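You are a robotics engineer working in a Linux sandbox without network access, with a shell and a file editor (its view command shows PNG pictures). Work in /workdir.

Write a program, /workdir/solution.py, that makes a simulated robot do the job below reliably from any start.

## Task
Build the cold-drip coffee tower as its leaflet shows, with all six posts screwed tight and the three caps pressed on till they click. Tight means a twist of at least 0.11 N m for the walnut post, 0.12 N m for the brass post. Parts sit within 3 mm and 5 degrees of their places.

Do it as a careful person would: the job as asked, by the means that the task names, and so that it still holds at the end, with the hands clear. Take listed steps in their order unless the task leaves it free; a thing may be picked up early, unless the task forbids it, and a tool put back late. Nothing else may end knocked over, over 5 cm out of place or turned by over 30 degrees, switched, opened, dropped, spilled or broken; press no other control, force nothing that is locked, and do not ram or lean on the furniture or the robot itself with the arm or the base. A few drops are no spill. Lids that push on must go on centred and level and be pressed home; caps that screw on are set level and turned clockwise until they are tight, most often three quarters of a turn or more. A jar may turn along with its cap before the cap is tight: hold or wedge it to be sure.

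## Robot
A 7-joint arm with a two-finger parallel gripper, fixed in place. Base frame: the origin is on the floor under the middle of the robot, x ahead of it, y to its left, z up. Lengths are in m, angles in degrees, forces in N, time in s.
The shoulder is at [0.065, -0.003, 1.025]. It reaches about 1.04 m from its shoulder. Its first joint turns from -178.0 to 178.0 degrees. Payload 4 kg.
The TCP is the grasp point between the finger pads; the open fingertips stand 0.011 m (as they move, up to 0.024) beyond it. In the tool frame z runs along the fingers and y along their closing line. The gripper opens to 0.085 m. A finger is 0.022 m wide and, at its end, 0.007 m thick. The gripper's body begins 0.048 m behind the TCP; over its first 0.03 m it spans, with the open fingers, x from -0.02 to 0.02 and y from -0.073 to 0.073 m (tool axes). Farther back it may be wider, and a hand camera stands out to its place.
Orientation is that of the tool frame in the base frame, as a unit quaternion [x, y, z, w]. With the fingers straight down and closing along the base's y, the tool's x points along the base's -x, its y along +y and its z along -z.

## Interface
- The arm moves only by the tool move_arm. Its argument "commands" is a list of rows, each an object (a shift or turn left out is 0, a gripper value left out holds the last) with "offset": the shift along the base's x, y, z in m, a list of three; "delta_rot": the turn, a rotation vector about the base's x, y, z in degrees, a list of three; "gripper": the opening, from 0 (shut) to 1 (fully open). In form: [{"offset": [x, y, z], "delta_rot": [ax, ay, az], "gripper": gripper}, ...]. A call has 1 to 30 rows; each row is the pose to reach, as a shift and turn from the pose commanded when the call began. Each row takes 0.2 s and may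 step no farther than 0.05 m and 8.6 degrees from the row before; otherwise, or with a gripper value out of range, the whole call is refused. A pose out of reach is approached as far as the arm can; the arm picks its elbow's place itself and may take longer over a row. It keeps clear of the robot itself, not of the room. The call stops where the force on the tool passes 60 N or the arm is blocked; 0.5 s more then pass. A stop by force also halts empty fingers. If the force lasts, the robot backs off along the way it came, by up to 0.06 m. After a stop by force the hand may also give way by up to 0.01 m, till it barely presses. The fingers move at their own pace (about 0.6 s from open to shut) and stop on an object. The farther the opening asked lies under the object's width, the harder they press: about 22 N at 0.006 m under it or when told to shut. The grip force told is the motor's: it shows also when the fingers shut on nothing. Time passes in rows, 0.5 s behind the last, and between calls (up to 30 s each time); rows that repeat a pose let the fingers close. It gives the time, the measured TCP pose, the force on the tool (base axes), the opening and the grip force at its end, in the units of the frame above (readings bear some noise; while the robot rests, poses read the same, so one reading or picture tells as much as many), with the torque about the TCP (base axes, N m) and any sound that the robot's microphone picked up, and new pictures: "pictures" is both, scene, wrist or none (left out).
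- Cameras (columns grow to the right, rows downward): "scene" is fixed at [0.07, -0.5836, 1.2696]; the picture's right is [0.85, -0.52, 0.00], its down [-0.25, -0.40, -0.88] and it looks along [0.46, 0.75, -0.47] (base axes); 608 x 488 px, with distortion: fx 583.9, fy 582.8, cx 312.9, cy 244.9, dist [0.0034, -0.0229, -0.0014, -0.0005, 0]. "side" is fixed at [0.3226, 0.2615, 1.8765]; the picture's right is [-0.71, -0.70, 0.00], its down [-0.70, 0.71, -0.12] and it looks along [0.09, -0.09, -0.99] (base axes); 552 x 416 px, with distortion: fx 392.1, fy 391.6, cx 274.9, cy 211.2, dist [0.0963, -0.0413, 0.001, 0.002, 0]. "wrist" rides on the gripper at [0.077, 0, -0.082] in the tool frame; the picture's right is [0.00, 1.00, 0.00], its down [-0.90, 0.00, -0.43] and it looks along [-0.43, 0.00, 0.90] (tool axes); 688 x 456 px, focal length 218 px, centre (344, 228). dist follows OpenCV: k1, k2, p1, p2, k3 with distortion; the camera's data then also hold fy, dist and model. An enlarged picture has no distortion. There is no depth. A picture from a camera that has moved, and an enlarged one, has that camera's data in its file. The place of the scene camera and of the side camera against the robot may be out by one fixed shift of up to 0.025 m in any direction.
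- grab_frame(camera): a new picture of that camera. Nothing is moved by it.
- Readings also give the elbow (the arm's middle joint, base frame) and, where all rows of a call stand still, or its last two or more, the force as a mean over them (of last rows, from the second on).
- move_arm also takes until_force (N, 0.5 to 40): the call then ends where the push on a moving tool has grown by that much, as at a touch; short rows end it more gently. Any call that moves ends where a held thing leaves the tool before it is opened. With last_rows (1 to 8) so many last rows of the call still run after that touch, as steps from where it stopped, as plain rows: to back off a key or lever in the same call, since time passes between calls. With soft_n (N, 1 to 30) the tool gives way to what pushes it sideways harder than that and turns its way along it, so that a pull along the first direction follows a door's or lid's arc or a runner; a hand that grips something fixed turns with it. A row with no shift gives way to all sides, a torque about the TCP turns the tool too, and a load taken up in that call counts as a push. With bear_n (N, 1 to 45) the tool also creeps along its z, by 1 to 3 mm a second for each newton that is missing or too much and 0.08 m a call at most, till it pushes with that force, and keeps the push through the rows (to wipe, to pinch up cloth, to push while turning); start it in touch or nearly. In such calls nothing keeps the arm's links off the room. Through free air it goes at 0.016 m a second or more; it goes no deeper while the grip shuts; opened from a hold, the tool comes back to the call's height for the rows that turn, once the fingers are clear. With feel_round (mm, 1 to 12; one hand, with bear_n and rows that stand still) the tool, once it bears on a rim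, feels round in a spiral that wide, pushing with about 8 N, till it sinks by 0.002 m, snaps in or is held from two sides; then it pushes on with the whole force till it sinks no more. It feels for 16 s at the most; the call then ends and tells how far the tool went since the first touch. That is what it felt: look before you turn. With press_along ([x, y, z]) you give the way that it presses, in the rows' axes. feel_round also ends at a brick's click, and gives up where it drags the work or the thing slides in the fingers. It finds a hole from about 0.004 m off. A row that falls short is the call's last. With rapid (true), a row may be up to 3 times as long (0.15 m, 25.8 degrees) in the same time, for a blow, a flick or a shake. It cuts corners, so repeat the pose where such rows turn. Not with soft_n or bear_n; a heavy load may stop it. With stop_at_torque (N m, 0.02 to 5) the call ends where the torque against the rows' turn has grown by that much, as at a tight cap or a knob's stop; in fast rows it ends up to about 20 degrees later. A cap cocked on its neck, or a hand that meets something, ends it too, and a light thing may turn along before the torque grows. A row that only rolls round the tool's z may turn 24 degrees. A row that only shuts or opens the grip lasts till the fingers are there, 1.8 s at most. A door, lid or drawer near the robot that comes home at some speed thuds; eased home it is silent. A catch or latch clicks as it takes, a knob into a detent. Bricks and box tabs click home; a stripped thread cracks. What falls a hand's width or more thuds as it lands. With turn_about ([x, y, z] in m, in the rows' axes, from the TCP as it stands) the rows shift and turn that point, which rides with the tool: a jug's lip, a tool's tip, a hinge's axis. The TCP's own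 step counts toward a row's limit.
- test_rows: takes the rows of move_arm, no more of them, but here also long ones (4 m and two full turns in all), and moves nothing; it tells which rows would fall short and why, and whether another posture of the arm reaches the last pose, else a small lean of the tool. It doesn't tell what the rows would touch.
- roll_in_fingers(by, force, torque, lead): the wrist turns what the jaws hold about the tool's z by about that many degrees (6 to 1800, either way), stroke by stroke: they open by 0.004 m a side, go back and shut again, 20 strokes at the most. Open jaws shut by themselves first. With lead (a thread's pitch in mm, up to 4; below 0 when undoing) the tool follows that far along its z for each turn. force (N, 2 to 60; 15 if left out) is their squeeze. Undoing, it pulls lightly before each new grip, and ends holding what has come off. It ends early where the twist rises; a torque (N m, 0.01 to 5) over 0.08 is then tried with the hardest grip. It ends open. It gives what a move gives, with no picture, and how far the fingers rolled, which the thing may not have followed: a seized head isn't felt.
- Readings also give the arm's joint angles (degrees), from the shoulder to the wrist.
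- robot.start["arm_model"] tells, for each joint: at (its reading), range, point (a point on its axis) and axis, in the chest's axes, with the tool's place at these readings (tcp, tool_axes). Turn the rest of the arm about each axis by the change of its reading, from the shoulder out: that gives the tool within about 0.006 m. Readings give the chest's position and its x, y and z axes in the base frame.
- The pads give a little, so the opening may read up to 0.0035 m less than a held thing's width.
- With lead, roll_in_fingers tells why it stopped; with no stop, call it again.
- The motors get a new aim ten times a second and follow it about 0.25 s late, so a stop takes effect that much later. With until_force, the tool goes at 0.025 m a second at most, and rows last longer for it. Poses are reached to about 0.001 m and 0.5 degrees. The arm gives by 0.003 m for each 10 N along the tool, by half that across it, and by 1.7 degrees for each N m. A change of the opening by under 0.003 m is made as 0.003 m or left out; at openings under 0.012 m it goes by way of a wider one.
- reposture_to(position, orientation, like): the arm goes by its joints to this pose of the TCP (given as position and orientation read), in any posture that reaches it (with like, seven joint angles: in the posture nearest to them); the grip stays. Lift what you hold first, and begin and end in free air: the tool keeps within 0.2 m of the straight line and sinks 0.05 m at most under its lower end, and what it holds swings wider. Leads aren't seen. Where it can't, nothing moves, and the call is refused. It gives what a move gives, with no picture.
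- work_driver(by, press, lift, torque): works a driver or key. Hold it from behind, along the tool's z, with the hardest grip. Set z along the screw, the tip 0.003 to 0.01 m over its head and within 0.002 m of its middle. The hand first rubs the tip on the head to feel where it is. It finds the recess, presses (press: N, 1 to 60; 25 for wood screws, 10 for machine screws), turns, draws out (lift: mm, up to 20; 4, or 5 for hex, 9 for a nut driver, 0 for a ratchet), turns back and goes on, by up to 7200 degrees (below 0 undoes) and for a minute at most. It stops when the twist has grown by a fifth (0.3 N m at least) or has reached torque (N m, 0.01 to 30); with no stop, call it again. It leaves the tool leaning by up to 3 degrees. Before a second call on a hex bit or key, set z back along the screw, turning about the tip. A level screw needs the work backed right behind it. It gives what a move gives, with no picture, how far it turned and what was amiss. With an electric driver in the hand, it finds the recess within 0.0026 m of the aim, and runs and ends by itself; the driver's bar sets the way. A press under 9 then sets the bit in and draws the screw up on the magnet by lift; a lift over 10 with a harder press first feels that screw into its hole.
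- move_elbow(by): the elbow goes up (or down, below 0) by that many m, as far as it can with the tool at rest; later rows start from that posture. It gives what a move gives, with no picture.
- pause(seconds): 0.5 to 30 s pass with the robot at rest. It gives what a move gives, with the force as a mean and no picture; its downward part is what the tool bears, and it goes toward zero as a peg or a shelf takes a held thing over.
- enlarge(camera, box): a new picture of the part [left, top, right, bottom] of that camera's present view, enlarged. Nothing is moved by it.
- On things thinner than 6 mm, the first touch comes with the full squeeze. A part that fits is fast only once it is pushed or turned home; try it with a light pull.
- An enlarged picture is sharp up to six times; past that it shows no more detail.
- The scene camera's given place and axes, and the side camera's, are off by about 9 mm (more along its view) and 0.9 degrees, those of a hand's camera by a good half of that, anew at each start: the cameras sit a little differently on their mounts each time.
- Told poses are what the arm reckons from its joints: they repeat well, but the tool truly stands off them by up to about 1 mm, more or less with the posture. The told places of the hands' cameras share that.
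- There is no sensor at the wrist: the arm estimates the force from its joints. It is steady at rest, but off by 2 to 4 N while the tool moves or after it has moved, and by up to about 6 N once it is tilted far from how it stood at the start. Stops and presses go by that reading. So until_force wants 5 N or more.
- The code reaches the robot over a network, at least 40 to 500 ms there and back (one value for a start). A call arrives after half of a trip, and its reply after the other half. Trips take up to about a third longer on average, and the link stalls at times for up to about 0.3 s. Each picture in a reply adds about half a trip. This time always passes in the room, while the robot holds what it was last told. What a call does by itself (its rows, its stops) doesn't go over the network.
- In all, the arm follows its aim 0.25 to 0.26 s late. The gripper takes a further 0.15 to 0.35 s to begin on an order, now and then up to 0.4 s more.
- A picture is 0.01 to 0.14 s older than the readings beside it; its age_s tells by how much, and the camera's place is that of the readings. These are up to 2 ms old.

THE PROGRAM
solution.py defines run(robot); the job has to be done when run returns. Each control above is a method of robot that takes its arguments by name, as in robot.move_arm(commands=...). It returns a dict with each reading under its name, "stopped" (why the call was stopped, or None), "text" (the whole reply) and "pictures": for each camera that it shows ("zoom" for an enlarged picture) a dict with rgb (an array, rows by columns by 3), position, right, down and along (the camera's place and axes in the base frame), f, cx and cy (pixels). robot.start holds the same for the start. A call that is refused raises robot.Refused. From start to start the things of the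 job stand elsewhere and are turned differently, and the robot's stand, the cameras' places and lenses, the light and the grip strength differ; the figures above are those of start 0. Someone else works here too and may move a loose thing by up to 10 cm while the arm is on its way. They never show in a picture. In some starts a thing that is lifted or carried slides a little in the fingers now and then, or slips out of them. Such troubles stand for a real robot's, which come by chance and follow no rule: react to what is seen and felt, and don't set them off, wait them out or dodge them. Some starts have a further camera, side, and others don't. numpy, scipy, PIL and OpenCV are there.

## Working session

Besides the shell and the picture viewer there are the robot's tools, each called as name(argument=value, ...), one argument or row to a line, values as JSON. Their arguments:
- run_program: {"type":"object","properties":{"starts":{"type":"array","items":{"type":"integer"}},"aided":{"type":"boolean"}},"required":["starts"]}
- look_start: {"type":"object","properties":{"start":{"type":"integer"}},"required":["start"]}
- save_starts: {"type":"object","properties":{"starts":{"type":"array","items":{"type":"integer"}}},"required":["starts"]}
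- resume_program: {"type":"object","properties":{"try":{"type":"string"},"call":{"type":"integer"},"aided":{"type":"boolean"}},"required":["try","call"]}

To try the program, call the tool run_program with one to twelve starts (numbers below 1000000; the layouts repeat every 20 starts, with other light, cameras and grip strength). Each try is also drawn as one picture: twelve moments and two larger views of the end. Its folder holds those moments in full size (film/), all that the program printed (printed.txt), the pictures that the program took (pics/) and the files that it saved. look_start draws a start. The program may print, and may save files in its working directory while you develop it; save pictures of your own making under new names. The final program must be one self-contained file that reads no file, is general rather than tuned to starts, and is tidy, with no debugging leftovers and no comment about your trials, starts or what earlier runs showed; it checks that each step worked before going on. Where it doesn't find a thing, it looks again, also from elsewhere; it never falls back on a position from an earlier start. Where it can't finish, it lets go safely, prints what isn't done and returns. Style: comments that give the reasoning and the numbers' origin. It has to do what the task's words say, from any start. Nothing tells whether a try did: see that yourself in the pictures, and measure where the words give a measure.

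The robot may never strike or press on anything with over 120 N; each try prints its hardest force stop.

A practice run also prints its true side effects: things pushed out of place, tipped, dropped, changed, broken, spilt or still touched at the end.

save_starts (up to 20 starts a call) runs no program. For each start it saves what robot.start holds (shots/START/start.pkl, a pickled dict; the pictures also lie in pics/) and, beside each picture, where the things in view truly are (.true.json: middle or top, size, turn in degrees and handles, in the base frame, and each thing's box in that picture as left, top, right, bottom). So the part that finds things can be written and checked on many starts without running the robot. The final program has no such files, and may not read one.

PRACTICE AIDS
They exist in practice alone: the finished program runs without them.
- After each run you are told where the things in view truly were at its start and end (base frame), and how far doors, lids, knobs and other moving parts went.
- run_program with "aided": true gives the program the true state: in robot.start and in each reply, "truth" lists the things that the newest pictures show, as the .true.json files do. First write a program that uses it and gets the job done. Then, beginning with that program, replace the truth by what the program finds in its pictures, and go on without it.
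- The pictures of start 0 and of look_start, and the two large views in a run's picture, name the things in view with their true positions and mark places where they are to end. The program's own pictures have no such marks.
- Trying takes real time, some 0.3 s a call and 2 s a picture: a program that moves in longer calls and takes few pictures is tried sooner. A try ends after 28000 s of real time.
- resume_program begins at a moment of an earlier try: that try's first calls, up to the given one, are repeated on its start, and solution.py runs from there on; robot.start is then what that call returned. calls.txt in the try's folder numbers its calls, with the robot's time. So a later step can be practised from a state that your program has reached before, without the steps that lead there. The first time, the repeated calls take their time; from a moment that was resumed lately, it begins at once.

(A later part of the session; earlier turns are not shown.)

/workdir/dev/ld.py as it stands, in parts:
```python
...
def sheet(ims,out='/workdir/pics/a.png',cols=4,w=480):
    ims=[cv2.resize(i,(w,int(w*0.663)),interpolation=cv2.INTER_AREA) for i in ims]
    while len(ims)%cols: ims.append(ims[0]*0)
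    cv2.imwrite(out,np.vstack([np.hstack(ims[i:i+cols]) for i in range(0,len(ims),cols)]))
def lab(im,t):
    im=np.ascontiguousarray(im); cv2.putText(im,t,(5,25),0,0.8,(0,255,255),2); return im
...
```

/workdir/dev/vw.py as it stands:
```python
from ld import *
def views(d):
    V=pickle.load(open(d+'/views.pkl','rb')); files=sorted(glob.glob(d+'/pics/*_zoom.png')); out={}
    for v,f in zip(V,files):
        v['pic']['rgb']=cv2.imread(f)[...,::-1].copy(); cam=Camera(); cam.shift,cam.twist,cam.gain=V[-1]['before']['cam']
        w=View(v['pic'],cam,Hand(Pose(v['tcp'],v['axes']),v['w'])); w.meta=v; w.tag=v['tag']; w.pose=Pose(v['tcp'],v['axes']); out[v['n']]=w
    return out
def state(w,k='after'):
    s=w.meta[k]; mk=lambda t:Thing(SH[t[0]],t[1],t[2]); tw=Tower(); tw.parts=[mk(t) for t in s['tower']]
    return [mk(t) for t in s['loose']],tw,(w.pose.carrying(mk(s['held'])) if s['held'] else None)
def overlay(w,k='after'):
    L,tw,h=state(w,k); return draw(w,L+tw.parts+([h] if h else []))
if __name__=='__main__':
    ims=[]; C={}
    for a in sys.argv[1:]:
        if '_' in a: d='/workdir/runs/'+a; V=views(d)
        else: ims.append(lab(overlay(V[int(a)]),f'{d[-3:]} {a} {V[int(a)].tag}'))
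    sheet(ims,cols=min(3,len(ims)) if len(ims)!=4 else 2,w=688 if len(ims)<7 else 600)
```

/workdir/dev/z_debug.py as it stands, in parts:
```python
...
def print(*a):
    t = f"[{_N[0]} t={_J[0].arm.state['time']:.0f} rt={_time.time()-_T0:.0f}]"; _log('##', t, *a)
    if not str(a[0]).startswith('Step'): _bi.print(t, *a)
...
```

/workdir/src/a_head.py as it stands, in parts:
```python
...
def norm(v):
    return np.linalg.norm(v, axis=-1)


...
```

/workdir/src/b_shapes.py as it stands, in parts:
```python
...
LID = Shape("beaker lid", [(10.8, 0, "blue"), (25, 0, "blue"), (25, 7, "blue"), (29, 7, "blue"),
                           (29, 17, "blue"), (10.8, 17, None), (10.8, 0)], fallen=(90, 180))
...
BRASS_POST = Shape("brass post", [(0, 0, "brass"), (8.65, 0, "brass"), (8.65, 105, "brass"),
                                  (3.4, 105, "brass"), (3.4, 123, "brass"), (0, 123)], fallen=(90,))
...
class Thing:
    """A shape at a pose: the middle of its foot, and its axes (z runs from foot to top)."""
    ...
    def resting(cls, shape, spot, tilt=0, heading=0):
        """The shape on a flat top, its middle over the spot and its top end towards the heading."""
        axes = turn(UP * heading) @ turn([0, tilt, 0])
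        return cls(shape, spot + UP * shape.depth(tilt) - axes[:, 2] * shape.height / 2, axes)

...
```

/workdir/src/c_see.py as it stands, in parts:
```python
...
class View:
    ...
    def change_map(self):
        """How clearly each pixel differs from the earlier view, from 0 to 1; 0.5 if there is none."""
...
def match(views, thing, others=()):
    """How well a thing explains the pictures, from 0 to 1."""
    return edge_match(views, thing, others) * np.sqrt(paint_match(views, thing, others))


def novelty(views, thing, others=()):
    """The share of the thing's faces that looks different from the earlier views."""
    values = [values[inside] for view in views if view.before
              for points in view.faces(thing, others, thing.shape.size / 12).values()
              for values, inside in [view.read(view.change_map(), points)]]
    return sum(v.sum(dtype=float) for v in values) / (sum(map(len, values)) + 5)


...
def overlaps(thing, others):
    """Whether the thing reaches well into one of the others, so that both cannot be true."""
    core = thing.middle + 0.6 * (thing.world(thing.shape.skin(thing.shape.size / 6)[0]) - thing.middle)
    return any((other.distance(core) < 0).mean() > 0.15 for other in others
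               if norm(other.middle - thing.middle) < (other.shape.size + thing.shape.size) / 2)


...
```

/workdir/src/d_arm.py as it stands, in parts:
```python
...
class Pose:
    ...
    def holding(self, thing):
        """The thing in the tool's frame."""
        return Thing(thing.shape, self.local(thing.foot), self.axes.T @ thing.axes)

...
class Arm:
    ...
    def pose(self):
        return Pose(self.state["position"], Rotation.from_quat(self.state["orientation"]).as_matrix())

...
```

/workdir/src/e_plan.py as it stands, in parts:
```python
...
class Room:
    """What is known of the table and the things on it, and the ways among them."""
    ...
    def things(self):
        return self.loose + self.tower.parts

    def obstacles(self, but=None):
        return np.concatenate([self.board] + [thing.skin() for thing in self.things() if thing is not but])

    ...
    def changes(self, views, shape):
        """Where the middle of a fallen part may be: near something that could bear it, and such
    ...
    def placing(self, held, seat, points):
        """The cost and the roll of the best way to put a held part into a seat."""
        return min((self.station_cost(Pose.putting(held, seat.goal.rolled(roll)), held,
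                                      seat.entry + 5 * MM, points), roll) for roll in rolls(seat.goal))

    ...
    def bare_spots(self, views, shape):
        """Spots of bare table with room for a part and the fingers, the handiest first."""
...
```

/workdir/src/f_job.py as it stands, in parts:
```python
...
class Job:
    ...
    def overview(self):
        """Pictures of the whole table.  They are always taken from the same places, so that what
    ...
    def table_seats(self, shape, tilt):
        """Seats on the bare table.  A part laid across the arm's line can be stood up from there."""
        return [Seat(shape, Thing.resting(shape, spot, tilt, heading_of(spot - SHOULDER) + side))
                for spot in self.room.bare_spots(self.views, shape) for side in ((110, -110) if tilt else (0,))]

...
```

```bash
cd /workdir/runs; for s in 64 67 69; do echo == $s; grep -E "^(TRUTH|DROPPED|FIRST|TRANSFER)" 012_start$s/dbg.txt | grep -E "TRUTH|DROPPED|FIRST|tilt [1-9][0-9]" | cut -c1-200; done; sed -n '/Step 1 of/,$p' 012_start64/dbg.txt | grep -vE "^  [0-9]+ move_a [0-9]+  t.*el=-?[0-9]+ +$|^     (shelf|walnut|brass|cap|jar|filter|drip)" | cut -c1-220 | head -40
```

```text
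== 64
FIRST 5
TRUTH MISSED beaker lid rel [-2.9 -5.3 98.3] tilt 51 err 17 tilt 113 cpu 40
TRUTH put beaker lid@[513.3  91.8 843.8] tilt 51.5 h56 0.66
TRANSFER beaker lid@[513.3  91.5 843.5] tilt 51.4 h56 -> beaker lid@[ 500.  -332.   749.7] tilt 0.0 h0 lean 33/18 [-17.   89.2 -27.4] [ 29.1  21.9 -61.9]
== 67
FIRST 5
DROPPED shelf near [594.7 -47.3 913.3]
TRUTH FOUND shelf rel [ -56.4 -189.3   22. ] tilt 0 err 3 tilt 0 cpu 26
DROPPED filter cup near [625.2 121.8 999.8]
TRUTH FOUND filter cup rel [  6.9  35.9 176. ] tilt 0 err 3 tilt 1 cpu 22
DROPPED drip screen near [ 621.4 -176.4 1052. ]
TRUTH FOUND drip screen rel [  10.2 -313.7   50. ] tilt 0 err 3 tilt 0 cpu 15
DROPPED brass post near [ 610.3  207.  1067.8]
== 69
FIRST 0
DROPPED beaker lid near [503.5 -55.6 893.7]
TRUTH FOUND beaker lid rel [ -69.5 -223.1   35.3] tilt 0 err 2 tilt 5 cpu 38
DROPPED walnut post near [630.  151.9 990. ]
TRUTH FOUND walnut post rel [60.5 68.1 60.2] tilt 66 err 1 tilt 66 cpu 186
TRANSFER walnut post@[625.9 160.7 781.8] tilt 65.4 h87 -> walnut post@[ 496.  -316.   748.7] tilt 0.0 h0 lean 17/48 [-15.3  75.8 126.2] [-31.  103.1 -39.3]
DROPPED walnut post near [487.7 339.7 970.3]
TRUTH FOUND walnut post rel [-90.6 203.7  74.2] tilt 0 err 2 tilt 0 cpu 21
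DROPPED walnut post near [507.3 183.5 991.3]
TRUTH MISSED walnut post rel [-612.3  573.7 -736.8] tilt 90 err 1000 tilt 145 cpu 178
TRUTH MISSED walnut post rel [-612.1  573.6 -736.8] tilt 90 err 1000 tilt 0 cpu 162
TRUTH MISSED walnut post rel [-612.3  573.6 -736.8] tilt 90 err 1000 tilt 178 cpu 153
TRUTH MISSED walnut post rel [-612.2  573.6 -736.8] tilt 90 err 1000 tilt 178 cpu 155
TRUTH MISSED walnut post rel [-612.2  573.6 -736.8] tilt 90 err 1000 tilt 178 cpu 212
## [46 t=154 rt=298] Step 1 of 17 is done: beaker.
TRANSFER beaker lid@[ 439.7 -212.   757.7] tilt 0.0 h-23 -> beaker lid@[519.3 100.1 834.7] tilt 0.0 h0 lean 0/0 [-0.  33.8 15.8] [ 0.  49.4 -3.4]
confirm 48 beaker lid@[ 440.2 -211.7  757.7] tilt 0.1 h-68 m=0.79 e=0.80
  49 move_a 9 {'until_force': 8} t=166 p=[ 439.9 -210.9  785.1] e=[-0.3  0.8 -0.3] F=[-1.3  0.6 -0.2] w=72.2 j=[-21  38  12 108 -13  34  -4] el=-29  
  52 move_a 16  t=173 p=[518.9 100.7 894.9] e=[0. 0. 0.] F=[-0.9 -1.3 -0.9] w=46.0 j=[10 30 -4 95  2 54  1] el=15  stopped in row 16: the held thing left the tool; the commanded pose is now the measured on
LOWERED beaker lid foot off [ 0.2  0.7 31.5] tilt 0.2
## [52 t=173 rt=323]   the part slipped out of the fingers
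  54 repost 0  t=180 p=[ 361.7  360.1 1199.5] e=[0. 0. 0.] F=[ 0.  -1.2 -0.6] w=46.0 j=[48 16 -2 61  1 94 -1] el=8  
survey board 2108 tower ('base@[519.9 101.  749.7] tilt 0.0 h0', np.float64(0.3), np.float64(0.58)) 
     beaker lid@[514.4  85.1 854.2] tilt 93.6 h72 0.23
confirm 77 beaker lid@[517.9  83.1 859.4] tilt 93.1 h77 m=0.19 e=0.21
## [77 t=253 rt=464]   the beaker lid is not where it was seen
  79 repost 0  t=263 p=[ 361.8  361.  1200.1] e=[0. 0. 0.] F=[-0.7  0.7 -2.2] w=72.2 j=[48 15 -3 61  1 94 -1] el=9  
survey board 2108 tower ('base@[519.9 101.3 749.7] tilt 0.0 h0', np.float64(0.4), np.float64(0.56)) 
     beaker lid@[513.7 116.6 862. ] tilt 112.9 h-66 0.22
TRUTH MISSED beaker lid rel [-2.9 -5.3 98.3] tilt 51 err 17 tilt 113 cpu 40
TRUTH put beaker lid@[513.3  91.8 843.8] tilt 51.5 h56 0.66
confirm 102 beaker lid@[513.3  91.5 843.5] tilt 51.4 h56 m=0.66 e=0.67
TRANSFER beaker lid@[513.3  91.5 843.5] tilt 51.4 h56 -> beaker lid@[ 500.  -332.   749.7] tilt 0.0 h0 lean 33/18 [-17.   89.2 -27.4] [ 29.1  21.9 -61.9]
confirm 104 beaker lid@[513.9  92.5 843.5] tilt 51.5 h56 m=0.79 e=0.80
  105 move_a 9 {'until_force': 8} t=352 p=[523.1 105.8 859.5] e=[-0.2 -0.5 -0.3] F=[-1.9  0.  -1.5] w=72.2 j=[24 54  1 66 16 89 28] el=4  
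sight 110 held moved [-1.4 -1.   8.3] [-0.4  1.4 -0.1] goal [ 500.  -332.   749.7] moved [0. 0. 0.] yaw 0.4 e=0.25 p=0.34 tower=0.00
LOWERED beaker lid foot off [ 1.7  0.3 15.4] tilt 1.1
## [111 t=368 rt=641]   the arm fell short of its aim
LOWERED beaker lid foot off [-1.8 -0.4 15.9] tilt 1.0
## [112 t=371 rt=646]   the arm fell short of its aim
sight 114 held moved [0.2 0.6 0. ] [-0.3  0.4 -0.1] goal [ 500.  -332.   749.7] moved [0. 0. 0.] yaw 0.4 e=0.20 p=0.35 tower=0.00
LOWERED beaker lid foot off [ 2.1 -1.2 15.3] tilt 0.9
## [115 t=376 rt=658]   the arm fell short of its aim
LOWERED beaker lid foot off [-1.1  0.3 15.6] tilt 0.5
## [116 t=379 rt=664]   the arm fell short of its aim
## [116 t=379 rt=664] Giving up, as 6 attempts have failed.  Not done: beaker lid, walnut post, walnut post, walnut post, shelf, filter cup, drip screen, brass post, brass post, brass post, shelf, cap, cap, cap, jar, jar
sight 118 held moved [-0.1 -0.9 -0.1] [-0.2  0.6 -0.1] goal [ 500.  -332.   749.7] moved [0. 0. 0.] yaw 0.4 e=0.21 p=0.37 tower=0.00
LOWERED beaker lid foot off [ 2.4 -0.5 14.8] tilt 1.2
## [119 t=384 rt=676]   the arm fell short of its aim
```

View /workdir/runs/012_start64/film.png

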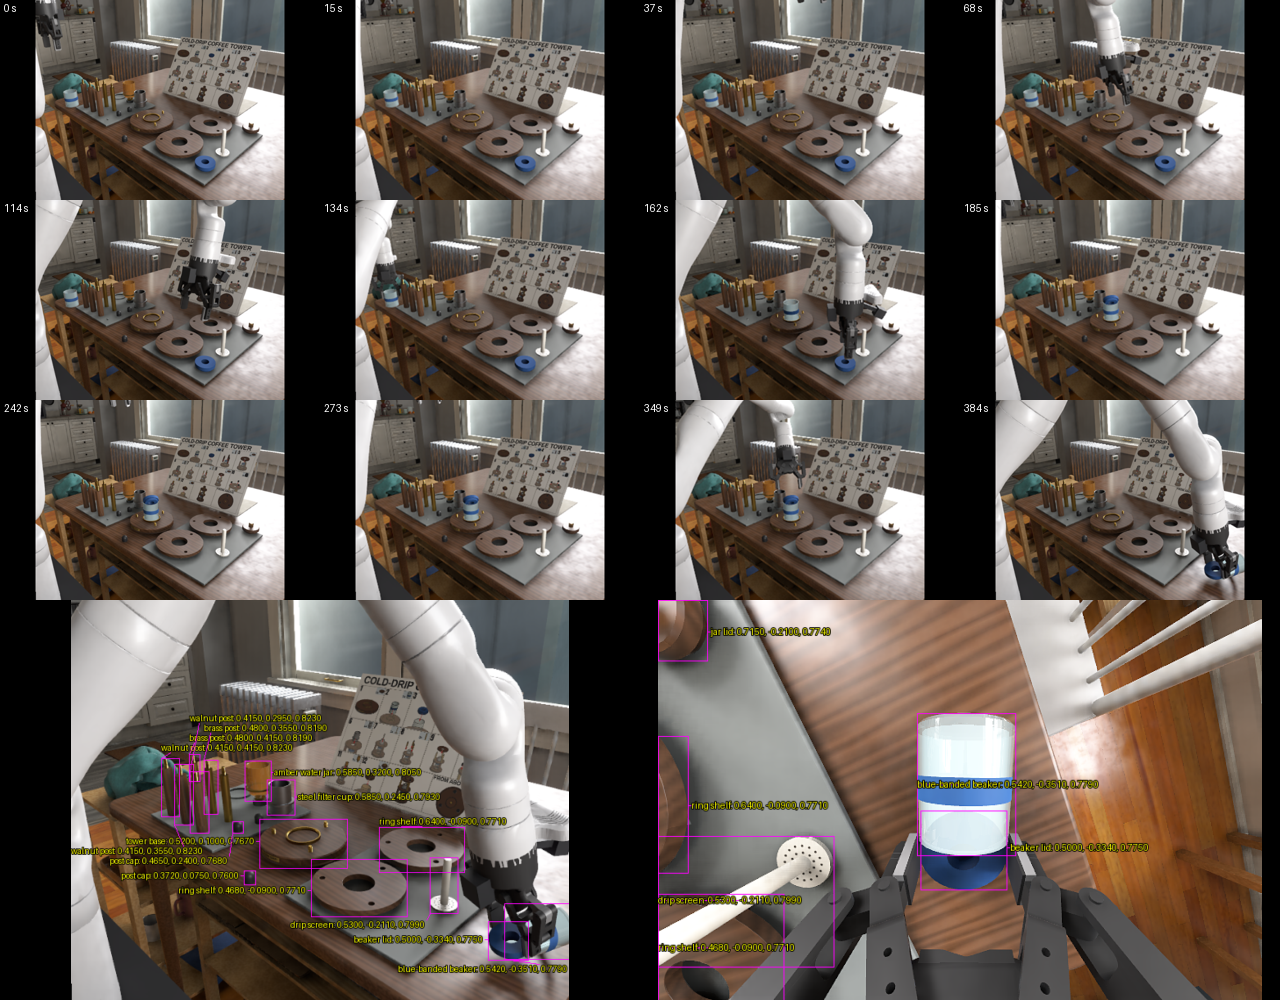

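```bash
cd /workdir/runs; sed -n '/DROPPED brass/,$p' 012_start67/dbg.txt | grep -vE "^     (shelf|walnut|cap|jar|filter|drip)" | awk '/^survey/{f=1} f' | sed -E 's/ j=\[[^]]*\]//' | cut -c1-200 | head -24; cd ../dev; export OMP_NUM_THREADS=1 OPENBLAS_NUM_THREADS=1; python - <<'E'
from vw import *
V=views('/workdir/runs/012_start67'); ks=list(V)[-5:]; print([(k,V[k].tag) for k in ks])
sheet([lab(overlay(V[k]),f'{k} {V[k].tag}') for k in ks]+[cv2.imread(sorted(glob.glob('/workdir/runs/012_start67/film/*'))[-1])],cols=3,w=480)
E
```

```text
survey board 2108 tower ('base@[620.9  99.9 749. ] tilt 0.0 h0', np.float64(0.0), np.float64(0.51)) 
     brass post@[580.2 415.8 756.6] tilt 0.2 h7 0.63 
     brass post@[580.2 355.5 756.5] tilt 0.2 h30 0.64 
     brass post@[598.7 225.2 756.3] tilt 0.2 h26 0.53
  291 move_a 20  t=993 p=[599.3 225.  930. ] e=[ 0.4 -0.4  0.1] F=[ 0.4 -1.3 -0.8] w=30.8 el=34  
  293 move_a 19  t=998 p=[598.8 225.2 929.6] e=[-0.1 -0.2 -0.3] F=[-0.1 -0.6  0.1] w=30.8 el=-37  
confirm 294 brass post@[598.6 225.  757. ] tilt 0.0 h129 m=0.37 e=0.45
TRANSFER brass post@[598.6 225.  757. ] tilt 0.0 h129 -> brass post@[681.9  99.9 889. ] tilt 0.0 h0 lean 0/0 [ -0.   62.2 -52.3] [ 0.  89.3 -5.9]
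  295 move_a 18  t=1007 p=[598.8 224.9 929.4] e=[ 0.2 -0.1  0.4] F=[-1.  -0.6  0.5] w=30.8 el=29  
confirm 296 brass post@[598.9 225.6 757. ] tilt 0.4 h47 m=0.44 e=0.49
  297 move_a 15 {'until_force': 8} t=1012 p=[599.4 225.8 857.7] e=[ 0.1 -0.3 -0.2] F=[-0.6  0.   3.1] w=30.8 el=31  
  298 move_a 1  t=1013 p=[599.3 225.8 858. ] e=[-0.  -0.3  0.1] F=[-0.7  0.1  3.4] w=17.9 el=31  
  299 move_a 4  t=1015 p=[599.3 225.8 873.5] e=[-0.  -0.3  0.6] F=[ 0.4 -1.2 -2.2] w=17.9 el=30  
  300 move_a 20  t=1019 p=[ 681.1   99.7 1026.8] e=[-0.5 -0.2 -0.7] F=[ 1.4  1.5 -0.3] w=17.9 el=4  
sight 301 held moved [0.7 0.2 0.2] [ 0.6  0.2 -0. ] goal [681.9  99.9 889. ] moved [0.  0.1 0. ] yaw 0.3 e=0.69 p=0.49 tower=0.52
  302 move_a 2  t=1022 p=[ 680.8  100.7 1007.7] e=[-0.2 -0.3  0. ] F=[-0.3 -0.2  0.3] w=17.9 el=5  
sight 303 held moved [ 0.2 -0.2  0.1] [ 0.1  0.  -0. ] goal [681.7  99.5 889. ] moved [-0.2 -0.4  0. ] yaw -0.0 e=0.69 p=0.42 tower=0.51
  304 move_a 11 {'until_force': 10} t=1026 p=[680.8 100.5 993.6] e=[ 0.1 -0.   7.3] F=[-2.1 -2.1  8.2] w=17.9 el=3  
  305 move_a 3  t=1027 p=[ 680.6  100.4 1027.8] e=[-0.1 -0.1  0. ] F=[-1.3 -1.1 -1. ] w=17.9 el=5  
sight 306 held moved [0.3 1.8 9. ] [-1.2 -0.1 -0. ] goal [681.3  98.2 889. ] moved [-0.4 -1.3  0. ] yaw -0.4 e=0.43 p=0.53 tower=0.10
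LOWERED brass post foot off [ 1.  -0.5 28.6] tilt 1.2
## [306 t=1027 rt=1575]   the tower is not where it was seen
## [306 t=1027 rt=1576]   there is no room to put the brass post down
## [306 t=1027 rt=1576]   there is no room to put the brass post down
[(294, 'inspect'), (296, 'pick'), (301, 'sight'), (303, 'sight'), (306, 'sight')]
```

View /workdir/pics/a.png

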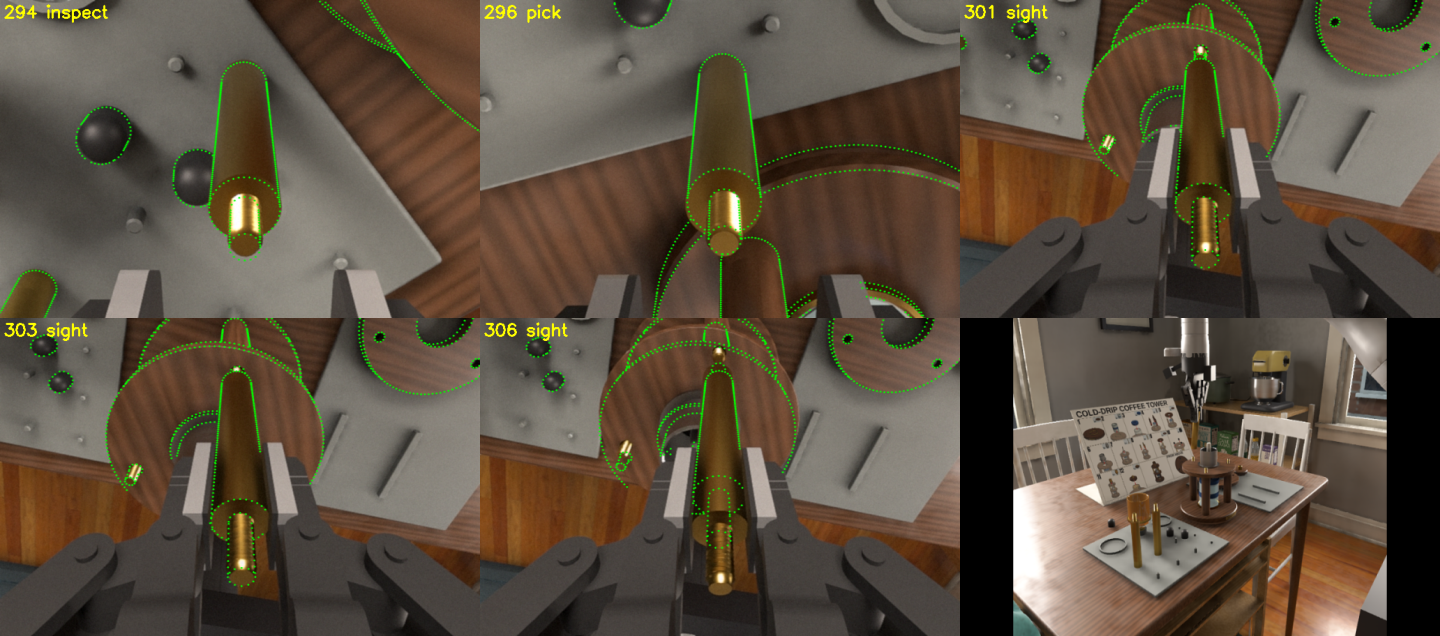

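```bash
cd /workdir/dev; export OMP_NUM_THREADS=1 OPENBLAS_NUM_THREADS=1; cat >> vw.py <<'E'
def job_at(d,n,V=None):
    """The job's state as it was before picture n, with the latest overview."""
    V=V or views(d); ks=[k for k in V if V[k].tag=='overview']; last=[k for k in ks if k<n][-9:]
    VS=[V[k] for k in last]
    if last[0]!=ks[0]:
        for v,k in zip(VS,ks[:9]): v.before=V[k]
    VS+=[V[k] for k in V if V[k].tag=='look_around' and last[-1]<k<n]
    w=V[min([k for k in V if k>=n] or [max(V)])]; L,tw,h=state(w,'before')
    job=Job.__new__(Job); job.views=VS; job.refuted=[]; room=job.room=Room(); s=w.meta['before']; room.table=s['table']; room.board=s['board']; room.loose=L; room.tower=tw
    job.held=h and w.pose.holding(h); job.V=V
    return job
E
python - <<'E'
from vw import *
j=job_at('/workdir/runs/012_start67',306); r=j.room
S=r.bare_spots(j.views,BRASS_POST); print(S, len(j.views))
print([r.placing(j.held,s,r.obstacles()) for s in j.table_seats(BRASS_POST,0)][:3])
j=job_at('/workdir/runs/012_start64',100); r=j.room; r.loose=[t for t in r.loose if t.shape is not LID]
t=Thing.resting(LID,np.zeros(3),51.5,56); t.foot=np.array([.5133,.0918,.8438]); print(overlaps(t,r.things()),novelty(j.views,t,r.things()),match(j.views,t,r.things()))
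C=r.changes(j.views,LID); print(len(C),norm(C-t.middle).min())
VS=j.views[:9]
sheet([np.dstack([(v.change_map()*255).astype('u1')]*3) for v in VS[:3]]+[v.rgb[...,::-1] for v in VS[:3]],cols=3,w=440)
E
```

```text
[array([0.85, 0.43, 0.75]), array([0.82, 0.49, 0.75]), array([ 0.92, -0.3 ,  0.75])] 9
[(inf, 0), (inf, 0), (inf, 0)]
True 0.9810520738290754 0.6610505272647369
998 0.005268908641203119
```

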